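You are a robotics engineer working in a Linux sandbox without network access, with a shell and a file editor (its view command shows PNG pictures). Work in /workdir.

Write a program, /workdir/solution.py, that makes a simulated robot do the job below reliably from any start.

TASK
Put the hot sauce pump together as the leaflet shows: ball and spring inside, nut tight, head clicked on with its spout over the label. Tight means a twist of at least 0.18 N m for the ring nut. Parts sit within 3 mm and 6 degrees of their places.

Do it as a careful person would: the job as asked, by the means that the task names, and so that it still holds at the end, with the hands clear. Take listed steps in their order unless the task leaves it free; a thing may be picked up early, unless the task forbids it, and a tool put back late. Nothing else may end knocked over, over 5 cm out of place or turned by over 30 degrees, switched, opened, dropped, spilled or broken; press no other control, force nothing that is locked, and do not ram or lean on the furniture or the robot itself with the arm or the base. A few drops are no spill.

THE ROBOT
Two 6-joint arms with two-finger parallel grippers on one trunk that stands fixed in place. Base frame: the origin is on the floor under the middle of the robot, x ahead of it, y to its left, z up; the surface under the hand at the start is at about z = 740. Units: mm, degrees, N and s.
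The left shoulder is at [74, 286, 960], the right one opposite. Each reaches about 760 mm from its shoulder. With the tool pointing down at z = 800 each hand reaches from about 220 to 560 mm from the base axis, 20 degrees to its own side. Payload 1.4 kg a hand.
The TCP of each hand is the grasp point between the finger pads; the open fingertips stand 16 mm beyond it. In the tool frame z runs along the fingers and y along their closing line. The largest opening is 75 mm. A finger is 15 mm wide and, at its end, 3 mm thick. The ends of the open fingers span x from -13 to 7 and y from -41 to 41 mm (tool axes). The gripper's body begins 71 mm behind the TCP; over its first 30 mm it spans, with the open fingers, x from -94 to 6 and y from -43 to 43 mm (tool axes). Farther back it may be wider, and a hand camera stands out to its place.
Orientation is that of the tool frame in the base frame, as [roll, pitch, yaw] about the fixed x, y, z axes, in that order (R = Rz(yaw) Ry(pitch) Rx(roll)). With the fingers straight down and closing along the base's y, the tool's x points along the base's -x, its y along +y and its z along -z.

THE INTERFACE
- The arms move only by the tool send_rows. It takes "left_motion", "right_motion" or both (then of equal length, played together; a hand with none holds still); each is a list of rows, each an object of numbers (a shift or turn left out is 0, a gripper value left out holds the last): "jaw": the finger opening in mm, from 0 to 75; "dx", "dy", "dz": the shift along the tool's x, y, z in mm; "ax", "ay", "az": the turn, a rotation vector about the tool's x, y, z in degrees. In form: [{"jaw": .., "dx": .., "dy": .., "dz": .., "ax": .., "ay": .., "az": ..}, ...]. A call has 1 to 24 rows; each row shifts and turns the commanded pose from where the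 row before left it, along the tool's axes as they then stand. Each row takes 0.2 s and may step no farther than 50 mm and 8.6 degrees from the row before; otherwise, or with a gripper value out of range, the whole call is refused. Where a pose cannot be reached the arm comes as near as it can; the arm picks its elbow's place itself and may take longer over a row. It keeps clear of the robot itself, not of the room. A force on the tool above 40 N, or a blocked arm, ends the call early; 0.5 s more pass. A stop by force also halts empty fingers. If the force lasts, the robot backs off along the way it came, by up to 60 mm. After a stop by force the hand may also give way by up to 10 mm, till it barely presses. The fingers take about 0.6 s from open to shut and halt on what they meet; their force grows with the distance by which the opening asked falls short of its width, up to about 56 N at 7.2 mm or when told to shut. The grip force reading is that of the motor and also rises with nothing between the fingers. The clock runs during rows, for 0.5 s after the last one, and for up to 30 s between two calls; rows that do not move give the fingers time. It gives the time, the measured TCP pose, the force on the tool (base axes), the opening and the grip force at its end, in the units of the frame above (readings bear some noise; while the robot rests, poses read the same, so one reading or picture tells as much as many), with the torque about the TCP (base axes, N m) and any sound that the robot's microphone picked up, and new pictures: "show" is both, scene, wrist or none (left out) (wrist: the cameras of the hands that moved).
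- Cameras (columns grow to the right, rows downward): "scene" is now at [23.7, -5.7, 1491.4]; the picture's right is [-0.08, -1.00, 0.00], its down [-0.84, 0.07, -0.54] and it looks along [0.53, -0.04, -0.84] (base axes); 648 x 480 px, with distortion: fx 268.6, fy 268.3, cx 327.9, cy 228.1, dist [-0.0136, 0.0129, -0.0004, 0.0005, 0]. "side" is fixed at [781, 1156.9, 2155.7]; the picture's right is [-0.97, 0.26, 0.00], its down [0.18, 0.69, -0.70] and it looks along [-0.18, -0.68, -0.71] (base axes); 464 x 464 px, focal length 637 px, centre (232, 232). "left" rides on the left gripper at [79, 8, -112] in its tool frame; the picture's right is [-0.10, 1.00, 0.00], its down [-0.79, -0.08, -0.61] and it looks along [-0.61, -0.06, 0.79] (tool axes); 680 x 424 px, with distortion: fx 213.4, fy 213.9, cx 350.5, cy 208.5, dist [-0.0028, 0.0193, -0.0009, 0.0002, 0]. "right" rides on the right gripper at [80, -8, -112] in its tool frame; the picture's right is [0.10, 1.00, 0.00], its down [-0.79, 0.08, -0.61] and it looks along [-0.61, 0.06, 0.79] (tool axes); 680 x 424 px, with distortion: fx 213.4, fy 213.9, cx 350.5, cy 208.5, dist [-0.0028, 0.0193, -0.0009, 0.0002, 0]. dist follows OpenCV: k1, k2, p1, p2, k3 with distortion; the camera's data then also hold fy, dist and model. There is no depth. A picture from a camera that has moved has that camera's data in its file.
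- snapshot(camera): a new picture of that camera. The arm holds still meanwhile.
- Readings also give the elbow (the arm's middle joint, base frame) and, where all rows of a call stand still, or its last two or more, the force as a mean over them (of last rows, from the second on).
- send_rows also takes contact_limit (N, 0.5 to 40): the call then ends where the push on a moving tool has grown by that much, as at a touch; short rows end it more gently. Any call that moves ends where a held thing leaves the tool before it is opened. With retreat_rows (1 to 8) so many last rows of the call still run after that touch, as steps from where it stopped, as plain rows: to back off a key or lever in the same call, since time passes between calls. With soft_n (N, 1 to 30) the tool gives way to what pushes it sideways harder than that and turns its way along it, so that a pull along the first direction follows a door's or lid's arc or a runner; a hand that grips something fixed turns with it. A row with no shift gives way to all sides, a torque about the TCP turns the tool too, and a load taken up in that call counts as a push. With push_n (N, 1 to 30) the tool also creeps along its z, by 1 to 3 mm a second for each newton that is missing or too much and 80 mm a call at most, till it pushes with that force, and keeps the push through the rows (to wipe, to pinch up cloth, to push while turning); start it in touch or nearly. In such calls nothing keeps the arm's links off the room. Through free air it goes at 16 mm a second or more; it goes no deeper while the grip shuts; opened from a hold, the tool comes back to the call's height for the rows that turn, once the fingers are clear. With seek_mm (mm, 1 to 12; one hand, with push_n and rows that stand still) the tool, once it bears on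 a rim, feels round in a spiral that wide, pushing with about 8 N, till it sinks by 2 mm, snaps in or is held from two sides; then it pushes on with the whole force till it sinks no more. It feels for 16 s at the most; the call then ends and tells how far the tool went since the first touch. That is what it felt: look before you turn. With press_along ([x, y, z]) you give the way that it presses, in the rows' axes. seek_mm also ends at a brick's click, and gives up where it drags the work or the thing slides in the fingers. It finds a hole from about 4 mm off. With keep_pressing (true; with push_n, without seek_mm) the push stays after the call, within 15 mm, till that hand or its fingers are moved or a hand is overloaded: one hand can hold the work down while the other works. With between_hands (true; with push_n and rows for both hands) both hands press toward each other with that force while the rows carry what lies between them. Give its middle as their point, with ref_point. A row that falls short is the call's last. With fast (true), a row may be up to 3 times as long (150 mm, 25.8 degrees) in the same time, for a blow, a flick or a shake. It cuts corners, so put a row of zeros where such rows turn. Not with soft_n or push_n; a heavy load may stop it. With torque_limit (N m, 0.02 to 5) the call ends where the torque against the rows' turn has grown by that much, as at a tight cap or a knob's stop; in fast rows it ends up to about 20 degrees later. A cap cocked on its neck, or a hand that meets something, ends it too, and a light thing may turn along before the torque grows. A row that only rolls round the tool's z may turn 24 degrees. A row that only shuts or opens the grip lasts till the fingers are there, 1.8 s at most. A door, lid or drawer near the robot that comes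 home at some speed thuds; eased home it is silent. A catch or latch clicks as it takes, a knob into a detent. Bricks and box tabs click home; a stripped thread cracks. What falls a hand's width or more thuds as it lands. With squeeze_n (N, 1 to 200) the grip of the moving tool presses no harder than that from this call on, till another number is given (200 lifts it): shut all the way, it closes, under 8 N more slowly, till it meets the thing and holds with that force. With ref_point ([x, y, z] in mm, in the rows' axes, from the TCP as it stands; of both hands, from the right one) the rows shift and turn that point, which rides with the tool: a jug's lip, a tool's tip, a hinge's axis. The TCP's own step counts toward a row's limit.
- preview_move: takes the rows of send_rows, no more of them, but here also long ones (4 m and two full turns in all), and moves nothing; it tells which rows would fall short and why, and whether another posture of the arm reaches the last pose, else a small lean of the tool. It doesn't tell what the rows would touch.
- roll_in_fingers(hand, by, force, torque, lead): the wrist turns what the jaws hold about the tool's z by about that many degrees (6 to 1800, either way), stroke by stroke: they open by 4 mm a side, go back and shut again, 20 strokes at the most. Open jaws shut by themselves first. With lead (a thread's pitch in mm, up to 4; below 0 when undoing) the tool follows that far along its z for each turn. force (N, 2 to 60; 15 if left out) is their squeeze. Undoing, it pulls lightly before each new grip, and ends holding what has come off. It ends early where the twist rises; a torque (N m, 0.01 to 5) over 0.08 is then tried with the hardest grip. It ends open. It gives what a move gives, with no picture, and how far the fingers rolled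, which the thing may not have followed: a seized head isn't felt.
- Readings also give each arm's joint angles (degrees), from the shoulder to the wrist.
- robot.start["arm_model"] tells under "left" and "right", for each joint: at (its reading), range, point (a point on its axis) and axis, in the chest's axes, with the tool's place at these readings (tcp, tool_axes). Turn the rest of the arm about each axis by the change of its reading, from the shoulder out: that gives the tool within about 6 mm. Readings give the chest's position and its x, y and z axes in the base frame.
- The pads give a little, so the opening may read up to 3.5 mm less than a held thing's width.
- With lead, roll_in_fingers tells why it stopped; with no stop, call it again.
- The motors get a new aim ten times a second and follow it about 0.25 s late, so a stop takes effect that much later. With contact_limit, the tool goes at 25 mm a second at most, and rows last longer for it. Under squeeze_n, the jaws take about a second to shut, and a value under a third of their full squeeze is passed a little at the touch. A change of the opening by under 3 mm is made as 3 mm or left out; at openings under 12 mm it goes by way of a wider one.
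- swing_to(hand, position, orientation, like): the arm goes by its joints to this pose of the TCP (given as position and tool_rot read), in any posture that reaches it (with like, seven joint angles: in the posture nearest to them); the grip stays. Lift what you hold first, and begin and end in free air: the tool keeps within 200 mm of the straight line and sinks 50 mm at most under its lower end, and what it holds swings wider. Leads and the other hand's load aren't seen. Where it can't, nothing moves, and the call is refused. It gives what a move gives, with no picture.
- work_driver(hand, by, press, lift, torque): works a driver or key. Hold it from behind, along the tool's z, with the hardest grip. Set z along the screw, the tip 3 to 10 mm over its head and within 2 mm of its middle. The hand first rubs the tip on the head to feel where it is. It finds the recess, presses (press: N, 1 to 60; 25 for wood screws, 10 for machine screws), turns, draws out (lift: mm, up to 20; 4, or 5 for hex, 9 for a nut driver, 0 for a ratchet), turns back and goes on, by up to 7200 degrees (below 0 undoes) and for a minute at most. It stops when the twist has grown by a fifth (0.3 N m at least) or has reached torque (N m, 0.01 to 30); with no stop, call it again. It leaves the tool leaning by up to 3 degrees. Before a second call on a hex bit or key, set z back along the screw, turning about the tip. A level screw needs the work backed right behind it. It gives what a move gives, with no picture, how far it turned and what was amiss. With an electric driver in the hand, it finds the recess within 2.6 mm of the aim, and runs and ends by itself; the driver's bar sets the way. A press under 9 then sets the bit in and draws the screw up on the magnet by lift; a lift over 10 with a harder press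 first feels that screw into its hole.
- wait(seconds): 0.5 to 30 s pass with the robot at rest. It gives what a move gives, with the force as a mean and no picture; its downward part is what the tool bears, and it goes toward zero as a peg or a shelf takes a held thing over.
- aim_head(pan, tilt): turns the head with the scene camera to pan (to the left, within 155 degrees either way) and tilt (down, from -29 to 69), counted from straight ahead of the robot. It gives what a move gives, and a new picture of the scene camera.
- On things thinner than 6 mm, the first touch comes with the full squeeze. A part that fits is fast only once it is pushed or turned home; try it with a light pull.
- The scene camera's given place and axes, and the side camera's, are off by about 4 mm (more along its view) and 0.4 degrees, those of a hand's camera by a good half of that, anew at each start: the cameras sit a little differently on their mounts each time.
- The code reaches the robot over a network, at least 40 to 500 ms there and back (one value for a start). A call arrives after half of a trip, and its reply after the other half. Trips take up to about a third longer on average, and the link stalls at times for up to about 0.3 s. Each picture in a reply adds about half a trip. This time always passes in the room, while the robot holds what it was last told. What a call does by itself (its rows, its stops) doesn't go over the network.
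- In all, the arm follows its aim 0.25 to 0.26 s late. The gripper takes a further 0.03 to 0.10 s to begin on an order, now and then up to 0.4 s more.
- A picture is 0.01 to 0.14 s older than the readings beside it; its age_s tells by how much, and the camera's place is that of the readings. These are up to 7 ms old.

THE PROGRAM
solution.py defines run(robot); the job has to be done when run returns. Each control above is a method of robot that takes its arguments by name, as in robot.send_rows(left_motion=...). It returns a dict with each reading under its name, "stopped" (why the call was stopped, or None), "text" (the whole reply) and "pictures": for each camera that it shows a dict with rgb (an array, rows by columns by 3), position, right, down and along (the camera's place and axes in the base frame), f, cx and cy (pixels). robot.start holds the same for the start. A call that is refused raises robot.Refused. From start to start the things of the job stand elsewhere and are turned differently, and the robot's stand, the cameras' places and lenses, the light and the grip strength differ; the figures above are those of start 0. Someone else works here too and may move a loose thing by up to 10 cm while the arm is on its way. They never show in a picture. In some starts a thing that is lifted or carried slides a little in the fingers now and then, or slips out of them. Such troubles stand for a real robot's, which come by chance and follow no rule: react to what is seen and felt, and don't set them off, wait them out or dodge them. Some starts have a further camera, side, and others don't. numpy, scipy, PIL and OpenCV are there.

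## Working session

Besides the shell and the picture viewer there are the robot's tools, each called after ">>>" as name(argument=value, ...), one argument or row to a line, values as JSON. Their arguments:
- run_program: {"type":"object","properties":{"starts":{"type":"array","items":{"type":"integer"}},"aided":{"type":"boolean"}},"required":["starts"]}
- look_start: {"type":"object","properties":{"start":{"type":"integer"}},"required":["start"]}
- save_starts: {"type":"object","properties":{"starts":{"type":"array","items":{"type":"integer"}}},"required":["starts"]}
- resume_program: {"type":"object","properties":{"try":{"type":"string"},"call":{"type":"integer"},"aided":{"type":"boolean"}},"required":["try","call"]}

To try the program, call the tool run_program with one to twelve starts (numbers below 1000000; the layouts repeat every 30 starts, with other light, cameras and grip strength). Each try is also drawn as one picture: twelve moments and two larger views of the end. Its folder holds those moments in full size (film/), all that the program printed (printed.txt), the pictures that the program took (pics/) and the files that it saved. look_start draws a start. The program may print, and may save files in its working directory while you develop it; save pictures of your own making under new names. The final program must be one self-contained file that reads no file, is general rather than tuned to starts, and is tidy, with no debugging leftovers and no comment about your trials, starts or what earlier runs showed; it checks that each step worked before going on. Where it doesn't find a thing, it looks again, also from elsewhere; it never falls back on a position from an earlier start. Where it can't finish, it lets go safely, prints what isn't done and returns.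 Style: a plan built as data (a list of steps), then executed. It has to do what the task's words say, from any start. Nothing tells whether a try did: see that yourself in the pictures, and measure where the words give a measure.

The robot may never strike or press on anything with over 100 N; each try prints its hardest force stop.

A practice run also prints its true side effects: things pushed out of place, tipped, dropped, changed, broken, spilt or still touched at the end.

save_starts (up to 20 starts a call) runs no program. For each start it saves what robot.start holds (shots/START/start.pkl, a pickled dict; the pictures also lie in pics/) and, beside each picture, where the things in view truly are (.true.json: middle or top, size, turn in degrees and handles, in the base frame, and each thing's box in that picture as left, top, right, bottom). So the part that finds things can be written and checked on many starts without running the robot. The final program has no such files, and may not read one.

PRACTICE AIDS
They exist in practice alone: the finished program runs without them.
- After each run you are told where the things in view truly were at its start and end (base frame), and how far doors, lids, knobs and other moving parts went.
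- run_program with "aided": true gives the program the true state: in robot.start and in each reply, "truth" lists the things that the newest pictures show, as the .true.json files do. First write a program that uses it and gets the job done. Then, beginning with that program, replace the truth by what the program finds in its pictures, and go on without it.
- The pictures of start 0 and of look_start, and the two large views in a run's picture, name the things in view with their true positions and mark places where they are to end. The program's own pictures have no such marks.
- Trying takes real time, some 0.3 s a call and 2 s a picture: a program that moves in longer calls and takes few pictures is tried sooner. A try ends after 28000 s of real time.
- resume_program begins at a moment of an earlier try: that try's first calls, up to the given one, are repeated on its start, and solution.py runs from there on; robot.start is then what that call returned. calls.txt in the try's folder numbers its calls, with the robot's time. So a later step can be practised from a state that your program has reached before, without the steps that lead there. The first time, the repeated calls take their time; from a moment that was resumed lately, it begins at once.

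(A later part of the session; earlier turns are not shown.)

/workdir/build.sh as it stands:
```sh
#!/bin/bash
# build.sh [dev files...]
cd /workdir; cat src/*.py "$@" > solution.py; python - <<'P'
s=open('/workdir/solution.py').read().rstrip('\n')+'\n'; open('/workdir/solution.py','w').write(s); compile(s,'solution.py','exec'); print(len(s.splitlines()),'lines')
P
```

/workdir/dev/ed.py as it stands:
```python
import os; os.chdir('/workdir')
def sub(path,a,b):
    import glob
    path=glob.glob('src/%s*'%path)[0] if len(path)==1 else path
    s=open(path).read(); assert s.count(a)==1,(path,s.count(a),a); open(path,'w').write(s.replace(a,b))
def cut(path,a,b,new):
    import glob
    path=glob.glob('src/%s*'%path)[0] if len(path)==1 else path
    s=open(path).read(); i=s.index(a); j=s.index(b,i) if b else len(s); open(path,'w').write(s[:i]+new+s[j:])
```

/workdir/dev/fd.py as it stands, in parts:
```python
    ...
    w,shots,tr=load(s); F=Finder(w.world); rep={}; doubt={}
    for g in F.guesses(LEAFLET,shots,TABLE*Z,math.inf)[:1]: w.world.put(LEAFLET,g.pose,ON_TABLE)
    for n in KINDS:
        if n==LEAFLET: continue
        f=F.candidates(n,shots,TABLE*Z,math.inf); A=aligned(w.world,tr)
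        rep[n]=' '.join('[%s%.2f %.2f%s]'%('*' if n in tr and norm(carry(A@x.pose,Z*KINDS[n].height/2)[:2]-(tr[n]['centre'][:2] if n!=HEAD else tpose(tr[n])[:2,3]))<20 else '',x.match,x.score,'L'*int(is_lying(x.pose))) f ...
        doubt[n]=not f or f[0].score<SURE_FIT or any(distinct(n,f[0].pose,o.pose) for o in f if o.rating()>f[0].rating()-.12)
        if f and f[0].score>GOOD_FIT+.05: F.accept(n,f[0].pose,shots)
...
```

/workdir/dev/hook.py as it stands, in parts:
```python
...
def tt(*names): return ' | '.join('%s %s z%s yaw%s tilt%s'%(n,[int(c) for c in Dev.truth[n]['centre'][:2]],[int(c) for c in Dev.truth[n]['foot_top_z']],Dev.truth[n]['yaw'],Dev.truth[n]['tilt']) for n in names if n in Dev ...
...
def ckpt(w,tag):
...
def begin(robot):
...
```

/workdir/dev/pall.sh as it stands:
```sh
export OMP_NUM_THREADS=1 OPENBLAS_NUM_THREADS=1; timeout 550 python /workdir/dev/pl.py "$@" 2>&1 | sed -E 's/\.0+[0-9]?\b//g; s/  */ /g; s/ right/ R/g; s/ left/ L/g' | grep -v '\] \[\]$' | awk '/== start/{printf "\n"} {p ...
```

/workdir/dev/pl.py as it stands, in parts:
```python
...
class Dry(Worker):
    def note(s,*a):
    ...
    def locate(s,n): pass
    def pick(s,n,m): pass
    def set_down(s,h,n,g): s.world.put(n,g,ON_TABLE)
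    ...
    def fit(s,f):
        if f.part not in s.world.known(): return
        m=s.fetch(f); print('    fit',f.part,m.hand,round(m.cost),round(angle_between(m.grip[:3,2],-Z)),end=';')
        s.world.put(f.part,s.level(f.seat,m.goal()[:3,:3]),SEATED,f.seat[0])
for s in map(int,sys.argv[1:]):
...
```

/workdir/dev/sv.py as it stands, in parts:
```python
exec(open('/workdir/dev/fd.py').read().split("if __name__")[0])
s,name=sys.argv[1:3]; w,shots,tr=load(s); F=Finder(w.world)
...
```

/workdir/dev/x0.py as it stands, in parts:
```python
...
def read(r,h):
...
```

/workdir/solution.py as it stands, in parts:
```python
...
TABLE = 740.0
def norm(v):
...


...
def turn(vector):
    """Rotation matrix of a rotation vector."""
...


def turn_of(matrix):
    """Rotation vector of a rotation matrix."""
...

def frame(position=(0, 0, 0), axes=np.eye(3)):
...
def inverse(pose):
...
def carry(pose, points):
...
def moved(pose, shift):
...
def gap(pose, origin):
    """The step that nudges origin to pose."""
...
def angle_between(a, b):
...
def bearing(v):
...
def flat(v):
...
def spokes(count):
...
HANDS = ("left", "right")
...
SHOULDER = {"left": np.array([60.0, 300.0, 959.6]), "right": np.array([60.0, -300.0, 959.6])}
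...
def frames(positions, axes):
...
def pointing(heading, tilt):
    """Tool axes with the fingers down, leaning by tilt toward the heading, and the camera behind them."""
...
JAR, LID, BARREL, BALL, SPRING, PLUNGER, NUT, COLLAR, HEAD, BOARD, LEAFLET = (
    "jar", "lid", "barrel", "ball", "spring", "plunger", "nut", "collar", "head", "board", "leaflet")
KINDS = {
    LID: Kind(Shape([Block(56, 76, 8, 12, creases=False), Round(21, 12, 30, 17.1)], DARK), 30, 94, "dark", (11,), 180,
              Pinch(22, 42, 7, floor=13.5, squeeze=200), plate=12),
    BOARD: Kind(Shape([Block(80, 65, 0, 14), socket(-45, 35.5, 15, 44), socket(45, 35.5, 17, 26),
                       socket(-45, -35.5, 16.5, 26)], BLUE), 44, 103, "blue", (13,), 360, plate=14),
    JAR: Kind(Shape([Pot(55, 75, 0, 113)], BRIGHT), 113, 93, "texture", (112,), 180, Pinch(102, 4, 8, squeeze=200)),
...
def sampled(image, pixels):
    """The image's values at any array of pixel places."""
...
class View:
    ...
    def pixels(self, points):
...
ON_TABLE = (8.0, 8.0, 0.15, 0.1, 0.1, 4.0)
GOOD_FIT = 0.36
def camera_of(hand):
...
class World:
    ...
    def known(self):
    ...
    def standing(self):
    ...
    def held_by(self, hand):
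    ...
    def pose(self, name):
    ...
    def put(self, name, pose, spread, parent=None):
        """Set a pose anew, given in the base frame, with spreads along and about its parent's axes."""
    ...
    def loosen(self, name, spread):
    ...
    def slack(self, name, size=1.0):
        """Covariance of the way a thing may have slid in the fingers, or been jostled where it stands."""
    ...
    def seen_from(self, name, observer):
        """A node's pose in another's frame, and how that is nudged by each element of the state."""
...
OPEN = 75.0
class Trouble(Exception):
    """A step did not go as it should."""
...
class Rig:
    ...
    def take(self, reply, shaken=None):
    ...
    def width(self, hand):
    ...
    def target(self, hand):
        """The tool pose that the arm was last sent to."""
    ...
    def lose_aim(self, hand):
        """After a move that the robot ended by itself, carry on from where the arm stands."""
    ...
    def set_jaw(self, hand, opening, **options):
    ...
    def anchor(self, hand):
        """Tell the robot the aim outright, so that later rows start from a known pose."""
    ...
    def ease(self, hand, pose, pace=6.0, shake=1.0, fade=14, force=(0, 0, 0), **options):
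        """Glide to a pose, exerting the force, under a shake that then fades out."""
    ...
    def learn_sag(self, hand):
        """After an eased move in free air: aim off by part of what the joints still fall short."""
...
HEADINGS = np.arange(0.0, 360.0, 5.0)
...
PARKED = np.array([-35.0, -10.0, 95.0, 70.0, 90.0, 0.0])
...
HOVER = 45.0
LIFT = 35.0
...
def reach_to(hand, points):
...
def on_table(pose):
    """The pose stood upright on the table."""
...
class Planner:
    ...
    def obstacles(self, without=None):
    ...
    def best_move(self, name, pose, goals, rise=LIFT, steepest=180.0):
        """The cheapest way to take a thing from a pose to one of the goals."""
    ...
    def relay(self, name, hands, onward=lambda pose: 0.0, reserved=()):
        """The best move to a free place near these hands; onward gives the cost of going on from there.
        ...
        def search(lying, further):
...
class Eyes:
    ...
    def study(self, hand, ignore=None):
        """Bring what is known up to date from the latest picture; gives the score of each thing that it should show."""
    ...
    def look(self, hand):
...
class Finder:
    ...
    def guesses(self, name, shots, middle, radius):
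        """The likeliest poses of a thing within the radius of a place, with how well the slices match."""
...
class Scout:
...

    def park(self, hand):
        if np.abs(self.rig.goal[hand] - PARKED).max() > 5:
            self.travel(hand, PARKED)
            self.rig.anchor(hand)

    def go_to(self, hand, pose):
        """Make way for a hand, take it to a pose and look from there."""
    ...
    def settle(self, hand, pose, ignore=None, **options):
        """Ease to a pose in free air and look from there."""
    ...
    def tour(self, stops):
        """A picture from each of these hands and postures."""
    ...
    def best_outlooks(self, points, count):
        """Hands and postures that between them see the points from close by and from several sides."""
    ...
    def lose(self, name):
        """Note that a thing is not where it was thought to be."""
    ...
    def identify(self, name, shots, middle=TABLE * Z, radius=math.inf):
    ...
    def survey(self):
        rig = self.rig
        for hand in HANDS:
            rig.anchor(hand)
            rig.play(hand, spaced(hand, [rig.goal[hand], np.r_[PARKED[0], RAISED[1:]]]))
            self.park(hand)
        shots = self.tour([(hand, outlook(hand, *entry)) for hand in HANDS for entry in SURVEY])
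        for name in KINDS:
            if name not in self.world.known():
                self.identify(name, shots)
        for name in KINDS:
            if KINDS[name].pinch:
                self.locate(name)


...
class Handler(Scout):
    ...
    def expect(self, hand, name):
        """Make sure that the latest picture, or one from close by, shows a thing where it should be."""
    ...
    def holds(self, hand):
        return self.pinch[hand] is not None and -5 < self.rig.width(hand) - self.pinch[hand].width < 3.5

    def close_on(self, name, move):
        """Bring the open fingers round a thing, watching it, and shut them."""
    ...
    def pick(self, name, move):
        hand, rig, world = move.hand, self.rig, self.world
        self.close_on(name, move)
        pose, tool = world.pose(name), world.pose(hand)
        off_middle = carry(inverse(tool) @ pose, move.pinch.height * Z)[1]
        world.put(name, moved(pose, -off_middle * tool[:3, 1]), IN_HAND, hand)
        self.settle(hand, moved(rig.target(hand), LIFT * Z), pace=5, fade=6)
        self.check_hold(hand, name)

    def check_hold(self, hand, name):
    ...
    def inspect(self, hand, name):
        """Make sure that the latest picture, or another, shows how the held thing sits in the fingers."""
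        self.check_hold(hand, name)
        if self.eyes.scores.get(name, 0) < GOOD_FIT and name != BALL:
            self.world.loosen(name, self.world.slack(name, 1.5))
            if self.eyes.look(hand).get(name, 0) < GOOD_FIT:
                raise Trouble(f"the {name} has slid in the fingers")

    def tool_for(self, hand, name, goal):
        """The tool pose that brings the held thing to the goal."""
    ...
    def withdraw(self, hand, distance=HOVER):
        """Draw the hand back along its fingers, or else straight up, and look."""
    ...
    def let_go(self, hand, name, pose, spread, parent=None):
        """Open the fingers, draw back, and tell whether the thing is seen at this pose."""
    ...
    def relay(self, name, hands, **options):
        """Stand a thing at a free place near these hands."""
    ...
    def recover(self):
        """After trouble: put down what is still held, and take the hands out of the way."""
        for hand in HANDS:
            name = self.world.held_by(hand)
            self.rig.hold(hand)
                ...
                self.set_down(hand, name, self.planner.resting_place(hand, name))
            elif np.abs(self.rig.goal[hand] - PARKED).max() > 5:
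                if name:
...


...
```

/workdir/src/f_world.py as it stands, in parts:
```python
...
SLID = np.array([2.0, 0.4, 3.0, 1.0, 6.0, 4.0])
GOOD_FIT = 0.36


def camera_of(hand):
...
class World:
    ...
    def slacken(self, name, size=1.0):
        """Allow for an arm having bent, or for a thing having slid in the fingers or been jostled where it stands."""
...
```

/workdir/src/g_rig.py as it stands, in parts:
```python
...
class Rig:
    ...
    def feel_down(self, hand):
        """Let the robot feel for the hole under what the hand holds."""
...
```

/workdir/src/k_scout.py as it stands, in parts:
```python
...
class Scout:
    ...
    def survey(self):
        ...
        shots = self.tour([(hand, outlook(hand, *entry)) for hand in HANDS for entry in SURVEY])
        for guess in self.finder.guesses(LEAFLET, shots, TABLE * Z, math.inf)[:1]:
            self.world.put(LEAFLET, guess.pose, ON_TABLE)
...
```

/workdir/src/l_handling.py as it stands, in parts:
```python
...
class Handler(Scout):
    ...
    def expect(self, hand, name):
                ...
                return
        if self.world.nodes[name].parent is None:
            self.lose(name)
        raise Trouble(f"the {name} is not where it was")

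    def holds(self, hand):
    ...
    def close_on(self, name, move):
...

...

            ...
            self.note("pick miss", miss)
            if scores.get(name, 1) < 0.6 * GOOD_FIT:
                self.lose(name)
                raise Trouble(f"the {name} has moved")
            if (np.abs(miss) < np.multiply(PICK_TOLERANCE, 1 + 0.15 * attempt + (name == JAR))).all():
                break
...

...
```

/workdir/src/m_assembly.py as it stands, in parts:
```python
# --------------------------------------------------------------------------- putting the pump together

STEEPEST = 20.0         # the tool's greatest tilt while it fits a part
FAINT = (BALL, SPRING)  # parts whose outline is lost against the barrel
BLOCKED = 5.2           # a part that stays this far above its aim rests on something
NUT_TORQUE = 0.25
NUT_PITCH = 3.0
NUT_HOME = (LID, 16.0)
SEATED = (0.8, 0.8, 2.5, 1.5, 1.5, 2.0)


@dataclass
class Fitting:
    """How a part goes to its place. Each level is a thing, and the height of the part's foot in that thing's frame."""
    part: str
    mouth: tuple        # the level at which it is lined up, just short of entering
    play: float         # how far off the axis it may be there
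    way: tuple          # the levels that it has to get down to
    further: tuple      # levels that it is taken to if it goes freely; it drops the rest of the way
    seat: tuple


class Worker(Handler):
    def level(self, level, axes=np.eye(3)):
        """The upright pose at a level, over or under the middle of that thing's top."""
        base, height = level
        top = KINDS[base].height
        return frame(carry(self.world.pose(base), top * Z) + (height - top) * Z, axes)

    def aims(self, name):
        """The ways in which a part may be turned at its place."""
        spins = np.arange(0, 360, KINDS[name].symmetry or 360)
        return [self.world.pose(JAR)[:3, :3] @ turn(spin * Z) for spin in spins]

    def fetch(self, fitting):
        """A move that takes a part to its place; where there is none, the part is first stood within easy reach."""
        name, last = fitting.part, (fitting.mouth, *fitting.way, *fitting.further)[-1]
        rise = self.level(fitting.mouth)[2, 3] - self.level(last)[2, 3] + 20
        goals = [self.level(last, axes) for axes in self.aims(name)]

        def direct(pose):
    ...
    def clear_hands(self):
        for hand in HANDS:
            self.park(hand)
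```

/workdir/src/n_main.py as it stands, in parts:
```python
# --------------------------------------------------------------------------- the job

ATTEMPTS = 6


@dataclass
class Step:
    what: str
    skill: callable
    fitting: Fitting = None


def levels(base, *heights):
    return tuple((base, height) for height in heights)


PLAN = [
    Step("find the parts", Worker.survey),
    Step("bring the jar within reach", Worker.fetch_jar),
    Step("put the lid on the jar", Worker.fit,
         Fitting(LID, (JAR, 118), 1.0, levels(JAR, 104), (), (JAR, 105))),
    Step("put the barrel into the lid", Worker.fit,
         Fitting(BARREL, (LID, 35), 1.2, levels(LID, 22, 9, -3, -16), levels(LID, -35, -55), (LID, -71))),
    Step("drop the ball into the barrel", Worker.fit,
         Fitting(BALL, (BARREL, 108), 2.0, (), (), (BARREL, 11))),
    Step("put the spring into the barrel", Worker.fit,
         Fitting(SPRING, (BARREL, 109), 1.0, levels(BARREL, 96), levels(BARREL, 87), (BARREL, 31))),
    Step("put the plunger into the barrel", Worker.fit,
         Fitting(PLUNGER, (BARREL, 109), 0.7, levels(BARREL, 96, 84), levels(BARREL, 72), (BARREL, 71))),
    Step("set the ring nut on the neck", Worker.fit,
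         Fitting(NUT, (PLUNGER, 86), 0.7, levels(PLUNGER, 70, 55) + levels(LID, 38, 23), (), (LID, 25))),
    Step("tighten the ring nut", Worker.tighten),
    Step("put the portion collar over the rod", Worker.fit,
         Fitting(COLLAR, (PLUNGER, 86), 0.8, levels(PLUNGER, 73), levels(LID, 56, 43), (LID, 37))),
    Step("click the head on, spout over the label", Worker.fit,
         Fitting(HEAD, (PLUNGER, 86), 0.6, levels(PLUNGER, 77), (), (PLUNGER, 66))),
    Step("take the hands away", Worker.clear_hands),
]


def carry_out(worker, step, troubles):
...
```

```bash
cd /workdir && cat > /tmp/e2.py <<'EOF'
exec(open('/workdir/dev/ed.py').read())
cut('k','        for guess in self.finder.guesses(LEAFLET','''        for name in KINDS:
            if KINDS[name].pinch''','''        for name in KINDS:
            if name == LEAFLET:
                for guess in self.finder.guesses(name, shots, TABLE * Z, math.inf)[:1]:
                    self.world.put(name, guess.pose, ON_TABLE)
            elif name not in self.world.known():
                self.identify(name, shots)
''')
sub('dev/fd.py','''    for g in F.guesses(LEAFLET,shots,TABLE*Z,math.inf)[:1]: w.world.put(LEAFLET,g.pose,ON_TABLE)
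    for n in KINDS:
        if n==LEAFLET: continue
''','''    for n in KINDS:
        if n==LEAFLET:
            for g in F.guesses(LEAFLET,shots,TABLE*Z,math.inf)[:1]: w.world.put(LEAFLET,g.pose,ON_TABLE)
            continue
''')
# ---- handling
sub('l','''        return self.pinch[hand] is not None and -5 < self.rig.width(hand) - self.pinch[hand].width < 3.5
''','''        pinch = self.pinch[hand]
        return pinch is not None and max(pinch.width - 5, 0.4 * pinch.width) < self.rig.width(hand) < pinch.width + 3.5
''')
sub('l','''        self.settle(hand, moved(rig.target(hand), LIFT * Z), pace=5, fade=6)
        self.check_hold(hand, name)
''','''        self.lift(hand, name, LIFT)

    def lift(self, hand, name, least):
        """Raise the held thing straight up, until it is clear of all that it was in or on."""
        world, foot = self.world, self.world.pose(name)[:3, 3]
        tops = [world.pose(other)[2, 3] + KINDS[other].height for other in world.standing()
                if norm(flat(world.pose(other)[:3, 3] - foot)) < 20]
        rise = max([least] + [top + 15 - foot[2] for top in tops])
        self.settle(hand, moved(self.rig.target(hand), rise * Z), pace=4, fade=6)
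        self.check_hold(hand, name)
''')
sub('l','self.world.loosen(name, self.world.slack(name, 1.5))','self.world.slacken(name, 1.5)')
sub('l','''                self.rig.anchor(hand)
                self.set_down(''','''                self.rig.anchor(hand)
                self.lift(hand, name, 0)
                self.set_down(''')
sub('l','''        for hand in HANDS:
            name = self.world.held_by(hand)
''','''        for hand in HANDS:
            name = self.world.held_by(hand)
''')
open('src/m_assembly.py','w').write('''# --------------------------------------------------------------------------- putting the pump together

BLOCKED = 5.2           # a part that stays this far above its aim rests on something
GLIMPSE = 0.6 * GOOD_FIT
JUST_RELEASED = (1.5, 1.5, 3.0, 1.5, 1.5, 3.0)
SEATED = (0.6, 0.6, 0.3, 0.2, 0.2, 4.0)
# Parts whose outline is lost in the barrel: the radius and height of a ring in there that each of them lights up,
# and how bright that ring is then at least, against the barrel's wall.
INSIDE = {BALL: (3.0, 18.0, 0.4), SPRING: (11.5, 29.0, 0.54)}
NUT_TORQUE = 0.25
NUT_PITCH = 3.0
NUT_LEVELS = (25.0, 16.0)       # on the thread's start, and home
HEAD_PUSHES = (10, 16, 21, 25, 29, 33, 37, 44, 52, 60)
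SPOUT_PLAY = 2.5


@dataclass
class Fitting:
    """How a part goes to its place. Each level is a height of the part's foot in the frame of its base."""
    part: str
    base: str
    mouth: float            # the level at which it is lined up, just short of entering
    play: float             # how far off the axis it may be there
    way: tuple              # the levels that it has to get down to
    further: tuple          # levels that it is taken to if it goes freely; it drops the rest of the way
    seat: float
    guide: str = None       # the part on whose axis it is lined up, if that is not its base
    steepest: float = 20.0  # the tool's greatest tilt


class Worker(Handler):
    def level(self, base, height, spin=0.0, guide=None):
        """The upright pose at a level, in line with the middle of the guide's top, turned from the jar by the spin."""
        world, guide = self.world, guide or base
        place = flat(carry(world.pose(guide), KINDS[guide].height * Z)) + (world.pose(base)[2, 3] + height) * Z
        return frame(place, on_table(world.pose(JAR))[:3, :3] @ turn(spin * Z))

    def fetch(self, fitting):
        """A move that takes a part to its place; where there is none, the part is first stood within easy reach."""
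        name, last = fitting.part, (fitting.mouth, *fitting.way, *fitting.further)[-1]
        goals = [self.level(fitting.base, last, spin) for spin in np.arange(0, 360, KINDS[name].symmetry or 360)]

        def direct(pose):
            return self.planner.best_move(name, pose, goals, fitting.mouth - last + 20, fitting.steepest)

        for _ in range(4):
            self.locate(name)
            move = direct(self.world.pose(name))
            if move.hand:
                return move
            hands = [hand for hand in HANDS if reach_to(hand, goals[0][:3, 3]) < 450]
            self.relay(name, hands or HANDS, onward=lambda pose: direct(pose).cost)
        raise Trouble(f"the {name} cannot be brought to the jar")

    def insert(self, fitting, move):
        """Line the held part up and lower it, trying again where it catches."""
        hand, name, root = move.hand, fitting.part, self.world.root(JAR)
        spin = turn_of(self.level(JAR, 0)[:3, :3].T @ move.goal()[:3, :3])[2]

        def goal(height):
            return self.level(fitting.base, height, spin, fitting.guide)

        def bring(height, **options):
            """Ease the part to a level; gives what it misses that by."""
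            self.rig.ease(hand, self.tool_for(hand, name, goal(height)), show="wrist", **options)
            if height >= fitting.mouth:
                self.rig.learn_sag(hand)
            self.eyes.study(hand, name if name in INSIDE else None)
            self.check_hold(hand, name)
            self.note("brought", height, self.miss(name, goal(height)))
            return self.miss(name, goal(height))

        def sinks(height):
            return bring(height, pace=1.5, shake=0.9, fade=6)[2] < BLOCKED

        def feels_in(height):
            self.rig.feel_down(hand)
            self.eyes.look(hand)
            return sinks(height)

        for attempt in range(4):
            vantage = self.planner.vantage(hand, name, self.tool_for(hand, name, goal(fitting.mouth + 25)))
            score = self.go_to(hand, vantage).get(root, 0)
            self.inspect(hand, name)
            bring(fitting.mouth + 20, pace=10, fade=8)
            if max(score, self.eyes.scores.get(root, 0)) < GOOD_FIT:
                self.lose(root)
                raise Trouble("the jar is not where it was")
            for tries in range(8):
                miss = bring(fitting.mouth)
                if norm(miss[:2]) < fitting.play * (1 + 0.1 * tries) and abs(miss[2]) < 3:
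                    break
            if all(sinks(height) or (attempt and name not in INSIDE and feels_in(height)) for height in fitting.way):
                all(map(sinks, fitting.further))
                return
            bring(fitting.mouth + 25, pace=3)
        raise Trouble(f"the {name} does not go in")

    def press_home(self, hand, fitting):
        """Press the held head down, harder and harder, until it clicks on."""
        rig, name, seat = self.rig, fitting.part, self.level(fitting.base, fitting.seat)
        tool, rig.sounds = self.tool_for(hand, name, seat), ""
        for push in HEAD_PUSHES:
            try:
                rig.ease(hand, tool, shake=0.3, fade=4, force=-push * Z)
            except Trouble:
                rig.anchor(hand)
            self.note("pressed", push, rig.reply[hand + "_wrist_force"], rig.sounds)
            self.check_hold(hand, name)
            if "snap" in rig.sounds or "click" in rig.sounds:
                break
        else:
            self.settle(hand, moved(tool, 9 * Z), pace=2)
            if self.miss(name, self.level(fitting.base, fitting.seat))[2] > BLOCKED:
                raise Trouble(f"the {name} does not click on")
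        self.clicked = True
        self.world.put(name, self.level(fitting.base, fitting.seat), JUST_RELEASED, fitting.base)
        rig.ease(hand, moved(tool, Z), fade=8)

    def install(self, fitting):
        """Take a part to its place and let go of it there."""
        name, world, move = fitting.part, self.world, self.fetch(fitting)
        self.note("fit", name, move.hand, move.cost, angle_between(move.grip[:3, 2], -Z))
        self.pick(name, move)
        try:
            self.insert(fitting, move)
            if name == HEAD:
                self.press_home(move.hand, fitting)
        except Trouble:
            off_axis = flat(self.miss(name, self.level(fitting.base, 0))) if fitting.base in world.known() else 99 * X
            if self.holds(move.hand) or norm(off_axis) > 12:
                raise
            print(f"The {name} slipped out over its place.")
        seat = self.level(fitting.base, fitting.seat)
        self.released = np.clip(flat(self.miss(name, seat)), -0.8, 0.8)
        self.eyes.ignored |= {name} & set(INSIDE)
        self.let_go(move.hand, name, moved(seat, self.released), JUST_RELEASED, fitting.base)

    def shows_inside(self, name):
        """Look straight down the barrel; tells whether a part shows in it."""
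        world, top, options = self.world, self.level(BARREL, 104)[:3, 3], []
        for hand in HANDS:
            axes = pointing(HEADINGS[:, None], (-10, -20)).reshape(-1, 3, 3)
            tools = frames(top + 140 * Z - axes @ world.nodes[camera_of(hand)].pose[:3, 3], axes)
            costs = self.planner.costs(hand, tools, 0, OPEN, self.planner.obstacles())
            options.append((costs.min() + 5 * self.is_parked(hand), hand, tools[costs.argmin()]))
        cost, hand, tool = min(options, key=lambda option: option[0])
        if not np.isfinite(cost):
            return False
        self.go_to(hand, tool)
        view, barrel = self.eyes.view, world.seen_from(BARREL, camera_of(hand))[0]
        radius, height, least = INSIDE[name]
        ring, wall = (sampled(view.colour, view.pixels(carry(barrel, r * spokes(24) + z * Z))).mean()
                      for r, z in ((radius, height), (14.2, 70)))
        self.note("inside", name, ring / wall, wall)
        return ring > least * wall

    def shows_outside(self, name):
        """Tell whether the latest picture, or one of a few others, shows a part about where it should be."""
        top = carry(self.world.pose(name), (KINDS[name].height + 6) * Z)
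        if self.eyes.scores.get(name, 0) < GLIMPSE:
            for stop in self.best_outlooks(top[None], 2):
                self.tour([stop])
                if self.eyes.scores.get(name, 0) > GLIMPSE:
                    break
        return self.eyes.scores.get(name, 0) > GLIMPSE

    def confirm(self, fitting):
        """Make sure that a part has got to its seat: it is seen there, or else it is nowhere else."""
        name, world = fitting.part, self.world
        seen = self.shows_inside(name) if name in INSIDE else self.shows_outside(name)
        miss = self.miss(name, self.level(fitting.base, fitting.seat))
        self.note("confirm", name, seen, self.eyes.scores.get(name), miss)
        self.eyes.ignored.discard(name)
        if not seen:
            self.lose(name)
            if name in (LID, HEAD) or self.search(name):
                raise Trouble(f"the {name} has missed its place")
        elif norm(miss[:3]) > 6 or norm(miss[3:5]) > (2.5 if name == LID else 7) or (name == HEAD and not self.clicked):
            world.put(name, world.pose(name), JUST_RELEASED)
            raise Trouble(f"the {name} does not sit right")

    def fit(self, fitting):
        """Put a part in its place. Once the lid is on, the jar and the parts are tracked by it."""
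        name, world = fitting.part, self.world
        self.locate(world.root(JAR))
        if world.nodes[name].parent != fitting.base:
            self.install(fitting)
        if name != HEAD or not self.clicked:
            self.confirm(fitting)
        if name == LID:
            jar = on_table(world.pose(LID))
            world.put(LID, moved(jar, fitting.seat * Z), ON_TABLE)
            world.put(JAR, jar, np.full(6, 0.01), LID)
        else:
            world.put(name, moved(self.level(fitting.base, fitting.seat), self.released), SEATED, fitting.base)
        self.eyes.ignored |= {JAR, name} - {LID, BARREL, HEAD}

    def roll_nut(self, hand, degrees):
        """Turn the nut between the fingers; tells whether its twist has stopped them."""
        rig, world = self.rig, self.world
        reply = rig.take(rig.robot.roll_in_fingers(
            hand=hand, by=degrees, force=25, torque=NUT_TORQUE, lead=math.copysign(NUT_PITCH, degrees)))
        rig.lose_aim(hand)
        rig.anchor(hand)
        height = world.nodes[NUT].pose[2, 3] - math.copysign(reply["fingers rolled"], degrees) * NUT_PITCH / 360
        world.nodes[NUT].pose[2, 3] = np.clip(height, NUT_LEVELS[1], NUT_LEVELS[0])
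        self.note("rolled", reply["fingers rolled"], height, rig.sounds)
        return "twist" in (reply["stopped"] or "")

    def tighten(self):
        """Screw the nut down until its twist stops the fingers twice running; if it binds early, back it off."""
        rig, world, stops = self.rig, self.world, 0
        self.locate(LID)
        hand = min(HANDS, key=lambda hand: reach_to(hand, world.pose(NUT)[:3, 3]))
        axes = pointing(bearing(world.pose(NUT)[:3, 3] - SHOULDER[hand]), 0)

        def tool(above=0.0):
            return frame(carry(world.pose(NUT), (KINDS[NUT].height + above) * Z), axes)

        def centre():
            for _ in range(3):
                self.settle(hand, tool())
                if norm(gap(world.pose(hand), tool())[:3]) < 2:
                    break

        rig.set_jaw(hand, OPEN)
        self.go_to(hand, tool(HOVER))
        self.expect(hand, LID)
        for _ in range(9):
            centre()
            stops = stops + 1 if self.roll_nut(hand, 300) else 0
            self.eyes.look(hand)
            self.expect(hand, LID)
            if stops == 2:
                break
        cocked = stops == 2 and world.nodes[NUT].pose[2, 3] > NUT_LEVELS[1] + 3.5
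        if cocked:
            centre()
            self.roll_nut(hand, -120 - (NUT_LEVELS[0] - world.nodes[NUT].pose[2, 3]) * 360 / NUT_PITCH)
        rig.set_jaw(hand, OPEN)
        self.settle(hand, tool())
        self.withdraw(hand)
        if cocked or stops < 2:
            raise Trouble("the nut binds early" if cocked else "the nut does not tighten")

    def aim_spout(self):
        """Look at the spout from above, and turn the head while it is not over the label."""
        rig, world = self.rig, self.world
        for _ in range(4):
            self.locate(LID)
            move = self.planner.best_move(HEAD, world.pose(HEAD), [self.level(HEAD, 0)], 0, 20)
            if not move.hand:
                raise Trouble("neither hand can reach the head")
            self.go_to(move.hand, world.pose(HEAD) @ move.grip @ frame(-HOVER * Z))
            self.expect(move.hand, HEAD)
            self.note("spout", self.miss(HEAD, self.level(HEAD, 0)), world.nodes[HEAD].pose[:3, 3])
            if abs(self.miss(HEAD, self.level(HEAD, 0))[5]) < SPOUT_PLAY:
                return
            self.close_on(HEAD, move)
            tool = self.level(HEAD, 0) @ inverse(world.pose(HEAD)) @ world.pose(move.hand)
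            rig.ease(move.hand, tool)
            self.let_go(move.hand, HEAD, self.level(HEAD, 0), SEATED, LID)
        raise Trouble("the spout does not stay over the label")

    def clear_hands(self):
        for hand in HANDS:
            self.park(hand)

    def give_up(self):
        self.recover()
        self.clear_hands()


''')
sub('m','''class Worker(Handler):
''','''class Worker(Handler):
    def __init__(self, robot):
        super().__init__(robot)
        self.released = np.zeros(3)     # how far off its seat's axis the latest part was let go
        self.clicked = False

''')
sub('k','''    def park(self, hand):
        if np.abs(self.rig.goal[hand] - PARKED).max() > 5:
''','''    def is_parked(self, hand):
        return np.abs(self.rig.goal[hand] - PARKED).max() < 5

    def park(self, hand):
        if not self.is_parked(hand):
''')
sub('l','elif np.abs(self.rig.goal[hand] - PARKED).max() > 5:','elif not self.is_parked(hand):')
open('src/n_main.py','w').write('''# --------------------------------------------------------------------------- the job

ATTEMPTS = 6


@dataclass
class Step:
    what: str
    skill: callable
    fitting: Fitting = None


PLAN = [
    Step("find the parts", Worker.survey),
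    Step("bring the jar within reach", Worker.fetch_jar),
    Step("put the lid on the jar", Worker.fit,
         Fitting(LID, JAR, mouth=118, play=1.0, way=(104,), further=(), seat=105)),
    Step("put the barrel into the lid", Worker.fit,
         Fitting(BARREL, LID, mouth=35, play=1.2, way=(22, 9, -3, -16), further=(-35, -55), seat=-71)),
    Step("drop the ball into the barrel", Worker.fit,
         Fitting(BALL, BARREL, mouth=108, play=2.0, way=(), further=(), seat=11, steepest=50)),
    Step("put the spring into the barrel", Worker.fit,
         Fitting(SPRING, BARREL, mouth=109, play=1.0, way=(96,), further=(87,), seat=31)),
    Step("put the plunger into the barrel", Worker.fit,
         Fitting(PLUNGER, BARREL, mouth=109, play=0.7, way=(96, 84), further=(72,), seat=71)),
    Step("set the ring nut on the neck", Worker.fit,
         Fitting(NUT, LID, mouth=86, play=0.7, way=(70, 55, 38, 23), further=(), seat=25, guide=PLUNGER)),
    Step("tighten the ring nut", Worker.tighten),
    Step("put the portion collar over the rod", Worker.fit,
         Fitting(COLLAR, LID, mouth=86, play=0.8, way=(73, 56, 43), further=(37,), seat=37)),
    Step("click the head on", Worker.fit,
         Fitting(HEAD, LID, mouth=86, play=0.6, way=(73,), further=(), seat=66)),
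    Step("turn the spout over the label", Worker.aim_spout),
    Step("take the hands away", Worker.clear_hands),
]


def carry_out(worker, step):
    """Try a step until it works, recovering in between; tells whether it did."""
    for attempt in range(ATTEMPTS):
        try:
            if attempt:
                worker.recover()
            step.skill(worker, *[step.fitting] if step.fitting else [])
            return True
        except (Trouble, worker.rig.robot.Refused, ValueError) as trouble:
            print(f"{step.what}: {trouble}")
    return False


def run(robot):
    worker = Worker(robot)
    for index, step in enumerate(PLAN):
        if not carry_out(worker, step):
            print("Not done: " + "; ".join(step.what for step in PLAN[index:]) + ".")
            carry_out(worker, Step("let go and take the hands away", Worker.give_up))
            return
    print("The pump is together.")
''')
EOF
python /tmp/e2.py
cat > dev/d1.py <<'EOF'


_carry_out=carry_out
def carry_out(worker,step):
    print('=====',step.what); t=time.process_time(); r=_carry_out(worker,step)
    n=step.fitting.part if step.fitting else HEAD if 'spout' in step.what else JAR
    print('  TRUTH',tt(*(KINDS if step in (PLAN[0],PLAN[-1]) else dict.fromkeys([n,JAR,PLUNGER if n in (NUT,COLLAR,HEAD) else n,NUT if 'nut' in step.what else n]))).replace(' | ','\n     | ' if step in (PLAN[0],PLAN[-1]) else ' | '),'cpu %.0f'%(time.process_time()-t))
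    if step is PLAN[0]: print('  FOUND',' | '.join('%s %s'%(k,worker.world.pose(k)[:2,3].round()) for k in worker.world.known()))
    if step in PLAN: ckpt(worker,str(PLAN.index(step)))
    return r
for _c,_k,_i in ((Handler,'pick',0),(Handler,'set_down',1),(Handler,'drag_jar',None)):
    def _w(f=getattr(_c,_k),k=_k,i=_i):
        def g(self,*a,**kw):
            try: return f(self,*a,**kw)
            finally: print('   after',k,tt(JAR if i is None else a[i]))
        return g
    setattr(_c,_k,_w())
_ti=Trouble.__init__
def _tinit(s,*a): _ti(s,*a); print('  !! TROUBLE',*a,'@',' < '.join(f.name for f in traceback.extract_stack()[-2:-8:-1] if f.name not in ('g','_s')))
Trouble.__init__=_tinit
_rec=Handler.recover
def _r2(self):
    e=sys.exc_info(); print('  recover; truth:',tt(*[n for n in KINDS if n not in (LEAFLET,BOARD)])); return _rec(self)
Handler.recover=_r2
_run=run
def run(robot):
    robot=begin(robot)
    try: _run(robot)
    except Exception: traceback.print_exc(file=sys.stdout)
EOF
sed -i 's/s.world.put(f.part,s.level(f.seat,m.goal()\[:3,:3\]),SEATED,f.seat\[0\])/s.world.put(f.part,s.level(f.base,f.seat),SEATED,f.base)/' dev/pl.py
./build.sh dev/hook.py dev/d1.py && python -m pyflakes solution.py 2>/dev/null | head; time bash dev/pall.sh 0 4 10 12
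```

```text
2458 lines

== start 0 [456. -98.] | drag R 4 [ 12. -74.] 0 [306. -53.] | relay barrel R 34 [ 370. -210.] 38 | relay plunger R 34 [ 400. -240.] 45 | time 2 |
== start 4 [ 346. -123.] | relay barrel L 37 [250. -0.] 38 | relay head L 33 [250. 60.] 0 | time 3 |
== start 10 [554. -85.] | P [[554, -85], [299, -55]] ['collar', 'plunger', 'spring'] | relay collar R 17 [280. 90.] 0 | P [[554, -85], [299, -55]] ['plunger', 'spring'] | relay plunger R 48 [ 310. -380.] 105 | P [[554, -85], [299, -55]] ['spring'] | relay spring R 11 [ 340. -210.] 0 | drag R 10 [25. 74.] 15 [299. -55.] | relay plunger R 40 [ 340. -450.] 60 | relay head L 37 [370. 180.] 20 | time 7 |
== start 12 [470. -50.] | P [[470, -50], [305, -50]] ['spring'] | relay spring R 42 [ 340. -430.] 90 | drag R 5 [ 12. -74.] 0 [305. -50.] | relay spring R 41 [ 400. -450.] 50 | relay plunger R 34 [370. 180.] 38 | relay nut R 37 [ 340. -450.] 30 | time 6 |
real	0m17.671s
user	0m17.186s
sys	0m0.368s
```

```bash
cd /workdir && python - <<'EOF'
exec(open('/workdir/dev/ed.py').read())
sub('l','''        if self.world.nodes[name].parent is None:
            self.lose(name)
        raise Trouble(f"the {name} is not where it was")
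''','''        self.give_lost(name)

    def give_lost(self, name):
        if self.world.nodes[name].parent is None:
            self.lose(name)
        raise Trouble(f"the {name} is not where it was")
''')
sub('l','''            if scores.get(name, 1) < 0.6 * GOOD_FIT:
                self.lose(name)
                raise Trouble(f"the {name} has moved")
''','''            if scores.get(name, 1) < GLIMPSE:
                self.give_lost(name)
''')
sub('m','GLIMPSE = 0.6 * GOOD_FIT\n','')
sub('f','GOOD_FIT = 0.36\n','GOOD_FIT = 0.36\nGLIMPSE = 0.22\n')
sub('m','''            self.eyes.look(hand)
            self.expect(hand, LID)
            if stops''','''            if self.eyes.look(hand).get(LID, 0) < GOOD_FIT:
                rig.set_jaw(hand, OPEN)
                self.withdraw(hand)
                self.expect(hand, LID)
            if stops''')
EOF
./build.sh dev/hook.py dev/d1.py
```

```text
2462 lines
```

>>> run_program(
  starts=[0,4,1,2],
  aided=true,
)

```text
start 0: the program ran to its end; ended at 1905 s after 497 calls; force stops 0; side effects: none; picture: runs/025_start0/film.png
truly, at the start (base frame, mm): steel sauce jar middle [456.0, -98.0, 796.0], turned -112.0 degrees; pump lid middle [542.0, 109.0, 755.0], turned -93.0 degrees; pump barrel middle [659.0, -187.0, 792.0], turned -21.0 degrees; pump spring middle [558.0, -310.0, 774.0], turned -128.0 degrees; pump plunger middle [664.0, -69.0, 780.0], turned -120.0 degrees; portion collar middle [360.0, 44.0, 747.0], turned -41.0 degrees; ring nut middle [320.0, -330.0, 750.0], turned 137.0 degrees; spout head middle [432.0, 227.0, 754.0], turned -85.0 degrees; drying board middle [536.0, -291.0, 762.0], turned -99.0 degrees
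truly, at the end (base frame, mm): steel sauce jar middle [324.0, -49.0, 796.0], turned -113.0 degrees; pump lid middle [324.0, -49.0, 860.0], turned -114.0 degrees; pump barrel middle [324.0, -49.0, 826.0], turned 23.0 degrees; pump spring middle [324.0, -48.0, 825.0], turned -57.0 degrees; pump plunger middle [324.0, -49.0, 885.0], turned -71.0 degrees; portion collar middle [324.0, -48.0, 889.0], turned 19.0 degrees; ring nut middle [324.0, -49.0, 871.0], turned -150.0 degrees; spout head middle [595.0, 377.0, 753.0], turned -97.0 degrees; drying board middle [536.0, -291.0, 762.0], turned -99.0 degrees

start 4: the program ran to its end; ended at 1140 s after 312 calls; force stops 0; side effects: none; picture: runs/025_start4/film.png
truly, at the start (base frame, mm): steel sauce jar middle [346.0, -123.0, 796.0], turned 90.0 degrees; pump lid middle [429.0, 75.0, 755.0], turned -80.0 degrees; pump barrel middle [603.0, 16.0, 792.0], turned 9.0 degrees; valve ball middle [354.0, -239.0, 747.0], turned 27.0 degrees; pump spring middle [592.0, -144.0, 760.0], turned 52.0 degrees; pump plunger middle [399.0, -29.0, 780.0], turned 169.0 degrees; portion collar middle [506.0, -52.0, 747.0], turned -179.0 degrees; ring nut middle [423.0, -511.0, 750.0], turned 74.0 degrees; spout head middle [583.0, 296.0, 754.0], turned 8.0 degrees; drying board middle [470.0, -280.0, 762.0], turned -90.0 degrees
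truly, at the end (base frame, mm): steel sauce jar middle [346.0, -123.0, 796.0], turned 90.0 degrees; pump lid middle [346.0, -123.0, 860.0], turned -91.0 degrees; pump barrel middle [346.0, -123.0, 826.0], turned -66.0 degrees; pump spring middle [347.0, -122.0, 825.0], turned 59.0 degrees; pump plunger middle [347.0, -124.0, 885.0], turned 121.0 degrees; portion collar middle [346.0, -124.0, 889.0], turned 142.0 degrees; ring nut middle [346.0, -123.0, 871.0], turned 127.0 degrees; spout head middle [389.0, -124.0, 927.0], turned 90.0 degrees; drying board middle [470.0, -280.0, 762.0], turned -90.0 degrees

start 1: the program ran to its end; ended at 1229 s after 428 calls; force stops 0; side effects: none; picture: runs/025_start1/film.png
truly, at the start (base frame, mm): steel sauce jar middle [563.0, 145.0, 796.0], turned 80.0 degrees; pump lid middle [330.0, 175.0, 755.0], turned 68.0 degrees; pump barrel middle [550.0, -292.0, 792.0], turned -46.0 degrees; valve ball middle [554.0, 13.0, 747.0], turned 7.0 degrees; pump spring middle [341.0, -180.0, 760.0], turned 57.0 degrees; pump plunger middle [435.0, -34.0, 780.0], turned -130.0 degrees; portion collar middle [446.0, 368.0, 747.0], turned 43.0 degrees; ring nut middle [336.0, 7.0, 750.0], turned 133.0 degrees; spout head middle [575.0, 380.0, 754.0], turned -68.0 degrees; drying board middle [470.0, -180.0, 762.0], turned -90.0 degrees
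truly, at the end (base frame, mm): steel sauce jar middle [312.0, 50.0, 796.0], turned 78.0 degrees; pump lid middle [311.0, 50.0, 860.0], turned 78.0 degrees; pump plunger middle [311.0, 49.0, 885.0], turned -108.0 degrees; portion collar middle [446.0, 368.0, 747.0], turned 43.0 degrees; ring nut middle [311.0, 50.0, 880.0], turned -124.0 degrees; spout head middle [575.0, 380.0, 754.0], turned -68.0 degrees

start 2: the program ran to its end; ended at 739 s after 268 calls; force stops 11, the hardest at 47 N; side effects: sp lid is still touched; sp spring is still touched; picture: runs/025_start2/film.png
truly, at the start (base frame, mm): steel sauce jar middle [568.0, 6.0, 796.0], turned 32.0 degrees; pump lid middle [374.0, -48.0, 755.0], turned -86.0 degrees; pump barrel middle [259.0, -193.0, 792.0], turned 95.0 degrees; valve ball middle [349.0, -268.0, 761.0], turned -26.0 degrees; pump spring middle [416.0, -194.0, 774.0], turned -132.0 degrees; pump plunger middle [353.0, -395.0, 780.0], turned 76.0 degrees; portion collar middle [386.0, 54.0, 747.0], turned -96.0 degrees; ring nut middle [533.0, -423.0, 750.0], turned -32.0 degrees; spout head middle [556.0, 259.0, 754.0], turned -15.0 degrees; drying board middle [345.0, -229.0, 762.0], turned -100.0 degrees
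truly, at the end (base frame, mm): steel sauce jar middle [315.0, 49.0, 796.0], turned 32.0 degrees; pump lid middle [315.0, 50.0, 860.0], turned -148.0 degrees; pump barrel middle [315.0, 49.0, 826.0], turned 125.0 degrees; pump spring middle [304.0, -47.0, 874.0], turned 152.0 degrees; pump plunger middle [353.0, -395.0, 780.0], turned 76.0 degrees; portion collar middle [400.0, 358.0, 747.0], turned -29.0 degrees; ring nut middle [533.0, -423.0, 750.0], turned -32.0 degrees; spout head middle [556.0, 259.0, 754.0], turned -15.0 degrees; drying board middle [345.0, -229.0, 762.0], turned -100.0 degrees
```

```bash
cd /workdir && cat > dev/sm.sh <<'EOF'
# sm.sh run [starts] : one-screen summary
for d in /workdir/runs/$1_start${2:-*}; do echo "### $d"; grep -E 'TROUBLE|Traceback|Error|Not done|together|slipped|SOUND|inside|confirm|spout \[|STOPPED send' $d/out.txt | sed -E 's/  +/ /g; s/\[ /[/g; s/([0-9]\.[0-9][0-9])[0-9]+/\1/g' | cut -c1-${W:-170}; done
EOF
bash dev/sm.sh 025
```

```text
### /workdir/runs/025_start0
 STOPPED send_rows stopped in row 14 (left hand): the held thing left the tool; the commanded pose is now the measured one
 !! TROUBLE the left arm stopped: stopped in row 14 (left hand): the held thing left the tool; the commanded pose is now the measured one @ play < ease < settle < lift < 
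 [93 302s] confirm lid True 0.55 [0.45 0.89 2.71 0.28 0.18 0.21]
 [136 444s] confirm barrel True 0.73 [0.64 0.62 0.96 0.59 -0.43 0.01]
 [156 510s] inside ball 0.65 94.34
 [156 510s] confirm ball True None [0.03 -0.51 -0. 0.09 -0.06 -0.05]
 [180 590s] inside spring 0.68 78.86
 [180 590s] confirm spring True None [0.01 -0.49 -0. 0.02 0.01 0.02]
 [226 741s] confirm plunger True 0.50 [-1.42 -0.58 -1.18 -0.43 1.27 -0.13]
 [251 834s] confirm nut True 0.34 [-0.26 -0.12 -0. 0. -0. -0. ]
 [334 1390s] confirm collar True 0.63 [0.54 1.01 3.6 0.88 1.22 0.03]
 STOPPED send_rows stopped in row 7 (left hand): the held thing left the tool; the commanded pose is now the measured one
 !! TROUBLE the left arm stopped: stopped in row 7 (left hand): the held thing left the tool; the commanded pose is now the measured one @ play < travel < go_to < insert 
 !! TROUBLE the head is not where it was @ give_lost < expect < close_on < pick < install
 !! TROUBLE the head is not where it was @ give_lost < expect < close_on < pick < install
 !! TROUBLE the head is not where it was @ give_lost < expect < close_on < pick < install
 !! TROUBLE the head is nowhere to be seen @ locate < fetch < install < fit < carry_out < carry_out
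 !! TROUBLE the head is nowhere to be seen @ locate < fetch < install < fit < carry_out < carry_out
Not done: click the head on; turn the spout over the label; take the hands away.
### /workdir/runs/025_start1
 [112 310s] confirm lid True 0.67 [-0.42 -0.16 1.96 -0.08 0.23 -0.09]
 [140 401s] confirm barrel True 0.73 [0.29 0.64 0.91 0.59 -0.28 0.01]
 [161 461s] inside ball 0.61 99.59
 [161 461s] confirm ball True None [-0.79 0.66 -0. 0.1 -0.01 0.03]
 [186 538s] inside spring 0.65 84.48
 [186 538s] confirm spring True None [0.8 0.9 -0. 0.07 -0.04 0.1 ]
 [213 624s] confirm plunger True 0.50 [0.28 0.02 -0.43 0.28 -0.15 0.09]
 [241 712s] confirm nut True 0.41 [-1.33 -1.75 9.4 0.8 -1.47 -0.07]
 !! TROUBLE the nut does not sit right @ confirm < fit < carry_out < carry_out < run < run
 !! TROUBLE the nut is not where it was @ give_lost < expect < close_on < pick < install
 !! TROUBLE the nut is nowhere to be seen @ locate < fetch < install < fit < carry_out < carry_out
 !! TROUBLE the nut is nowhere to be seen @ locate < fetch < install < fit < carry_out < carry_out
 !! TROUBLE the nut is nowhere to be seen @ locate < fetch < install < fit < carry_out < carry_out
 !! TROUBLE the nut is nowhere to be seen @ locate < fetch < install < fit < carry_out < carry_out
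Not done: set the ring nut on the neck; tighten the ring nut; put the portion collar over the rod; click the head on; turn the spout over the label; take the hands away.
### /workdir/runs/025_start2
 [117 374s] confirm lid True 0.67 [0.12 0.49 3.7 -0.26 0.32 0.04]
 [142 459s] confirm barrel True 0.77 [0.59 0.64 1.44 0.92 -0.46 0. ]
 [162 524s] inside ball 0.61 83.89
 [162 524s] confirm ball True None [-0.64 -0.15 -0. -0. -0.02 0.18]
 !! TROUBLE the right arm cannot reach that far @ line_to < ease < bring < insert < install < fit
 STOPPED send_rows stopped in row 4 (right hand): the force on the tool passed its limit at 46 N (the readings are from after the stop); the commanded pose is now the mea
 !! TROUBLE the right arm stopped: stopped in row 4 (right hand): the force on the tool passed its limit at 46 N (the readings are from after the stop); the commanded pos
 STOPPED send_rows stopped in row 3 (right hand): the force on the tool passed its limit at 46 N (the readings are from after the stop); the commanded pose is now the mea
 !! TROUBLE the right arm stopped: stopped in row 3 (right hand): the force on the tool passed its limit at 46 N (the readings are from after the stop); the commanded pos
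 STOPPED send_rows stopped in row 3 (right hand): the force on the tool passed its limit at 47 N (the readings are from after the stop); the commanded pose is now the mea
 !! TROUBLE the right arm stopped: stopped in row 3 (right hand): the force on the tool passed its limit at 47 N (the readings are from after the stop); the commanded pos
 STOPPED send_rows stopped in row 3 (right hand): the force on the tool passed its limit at 46 N (the readings are from after the stop); the commanded pose is now the mea
 !! TROUBLE the right arm stopped: stopped in row 3 (right hand): the force on the tool passed its limit at 46 N (the readings are from after the stop); the commanded pos
 STOPPED send_rows stopped in row 3 (right hand): the force on the tool passed its limit at 45 N (the readings are from after the stop); the commanded pose is now the mea
 !! TROUBLE the right arm stopped: stopped in row 3 (right hand): the force on the tool passed its limit at 45 N (the readings are from after the stop); the commanded pos
Not done: put the spring into the barrel; put the plunger into the barrel; set the ring nut on the neck; tighten the ring nut; put the portion collar over the rod; click 
 STOPPED send_rows stopped in row 3 (right hand): the force on the tool passed its limit at 47 N (the readings are from after the stop); the commanded pose is now the mea
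 !! TROUBLE the right arm stopped: stopped in row 3 (right hand): the force on the tool passed its limit at 47 N (the readings are from after the stop); the commanded pos
 STOPPED send_rows stopped in row 3 (right hand): the force on the tool passed its limit at 46 N (the readings are from after the stop); the commanded pose is now the mea
 !! TROUBLE the right arm stopped: stopped in row 3 (right hand): the force on the tool passed its limit at 46 N (the readings are from after the stop); the commanded pos
 STOPPED send_rows stopped in row 3 (right hand): the force on the tool passed its limit at 46 N (the readings are from after the stop); the commanded pose is now the mea
 !! TROUBLE the right arm stopped: stopped in row 3 (right hand): the force on the tool passed its limit at 46 N (the readings are from after the stop); the commanded pos
 STOPPED send_rows stopped in row 3 (right hand): the force on the tool passed its limit at 47 N (the readings are from after the stop); the commanded pose is now the mea
 !! TROUBLE the right arm stopped: stopped in row 3 (right hand): the force on the tool passed its limit at 47 N (the readings are from after the stop); the commanded pos
 STOPPED send_rows stopped in row 3 (right hand): the force on the tool passed its limit at 46 N (the readings are from after the stop); the commanded pose is now the mea
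 !! TROUBLE the right arm stopped: stopped in row 3 (right hand): the force on the tool passed its limit at 46 N (the readings are from after the stop); the commanded pos
 STOPPED send_rows stopped in row 3 (right hand): the force on the tool passed its limit at 47 N (the readings are from after the stop); the commanded pose is now the mea
 !! TROUBLE the right arm stopped: stopped in row 3 (right hand): the force on the tool passed its limit at 47 N (the readings are from after the stop); the commanded pos
### /workdir/runs/025_start4
 [45 145s] confirm lid True 0.61 [-1.59 0.97 1.43 -0.44 0.44 -1.38]
 [91 293s] confirm barrel True 0.78 [0.4 0.81 1.8 0.62 -0.56 0.01]
 SOUND ['heard: thud']
 [112 360s] inside ball 0.69 94.51
 [112 360s] confirm ball True None [0.47 0.25 0. 0.01 -0.01 0.63]
 [136 436s] inside spring 0.68 87.67
 [136 436s] confirm spring True None [-0.49 -0.19 0. 0.01 0.01 0.69]
 [164 531s] confirm plunger True 0.64 [-0.89 -0.26 -0.29 0.06 0.87 -0.04]
 [186 605s] confirm nut True 0.27 [0.07 0.01 0. -0. -0. 0. ]
 [242 916s] confirm collar True 0.82 [-0.53 -0.82 2.63 0.53 -0.72 0. ]
 SOUND ['heard: snap']
 [310 1135s] spout [-0.05 0.02 0. 0.03 0.11 -0.6 ] [-0.22 -1.03 66.42]
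The pump is together.
```

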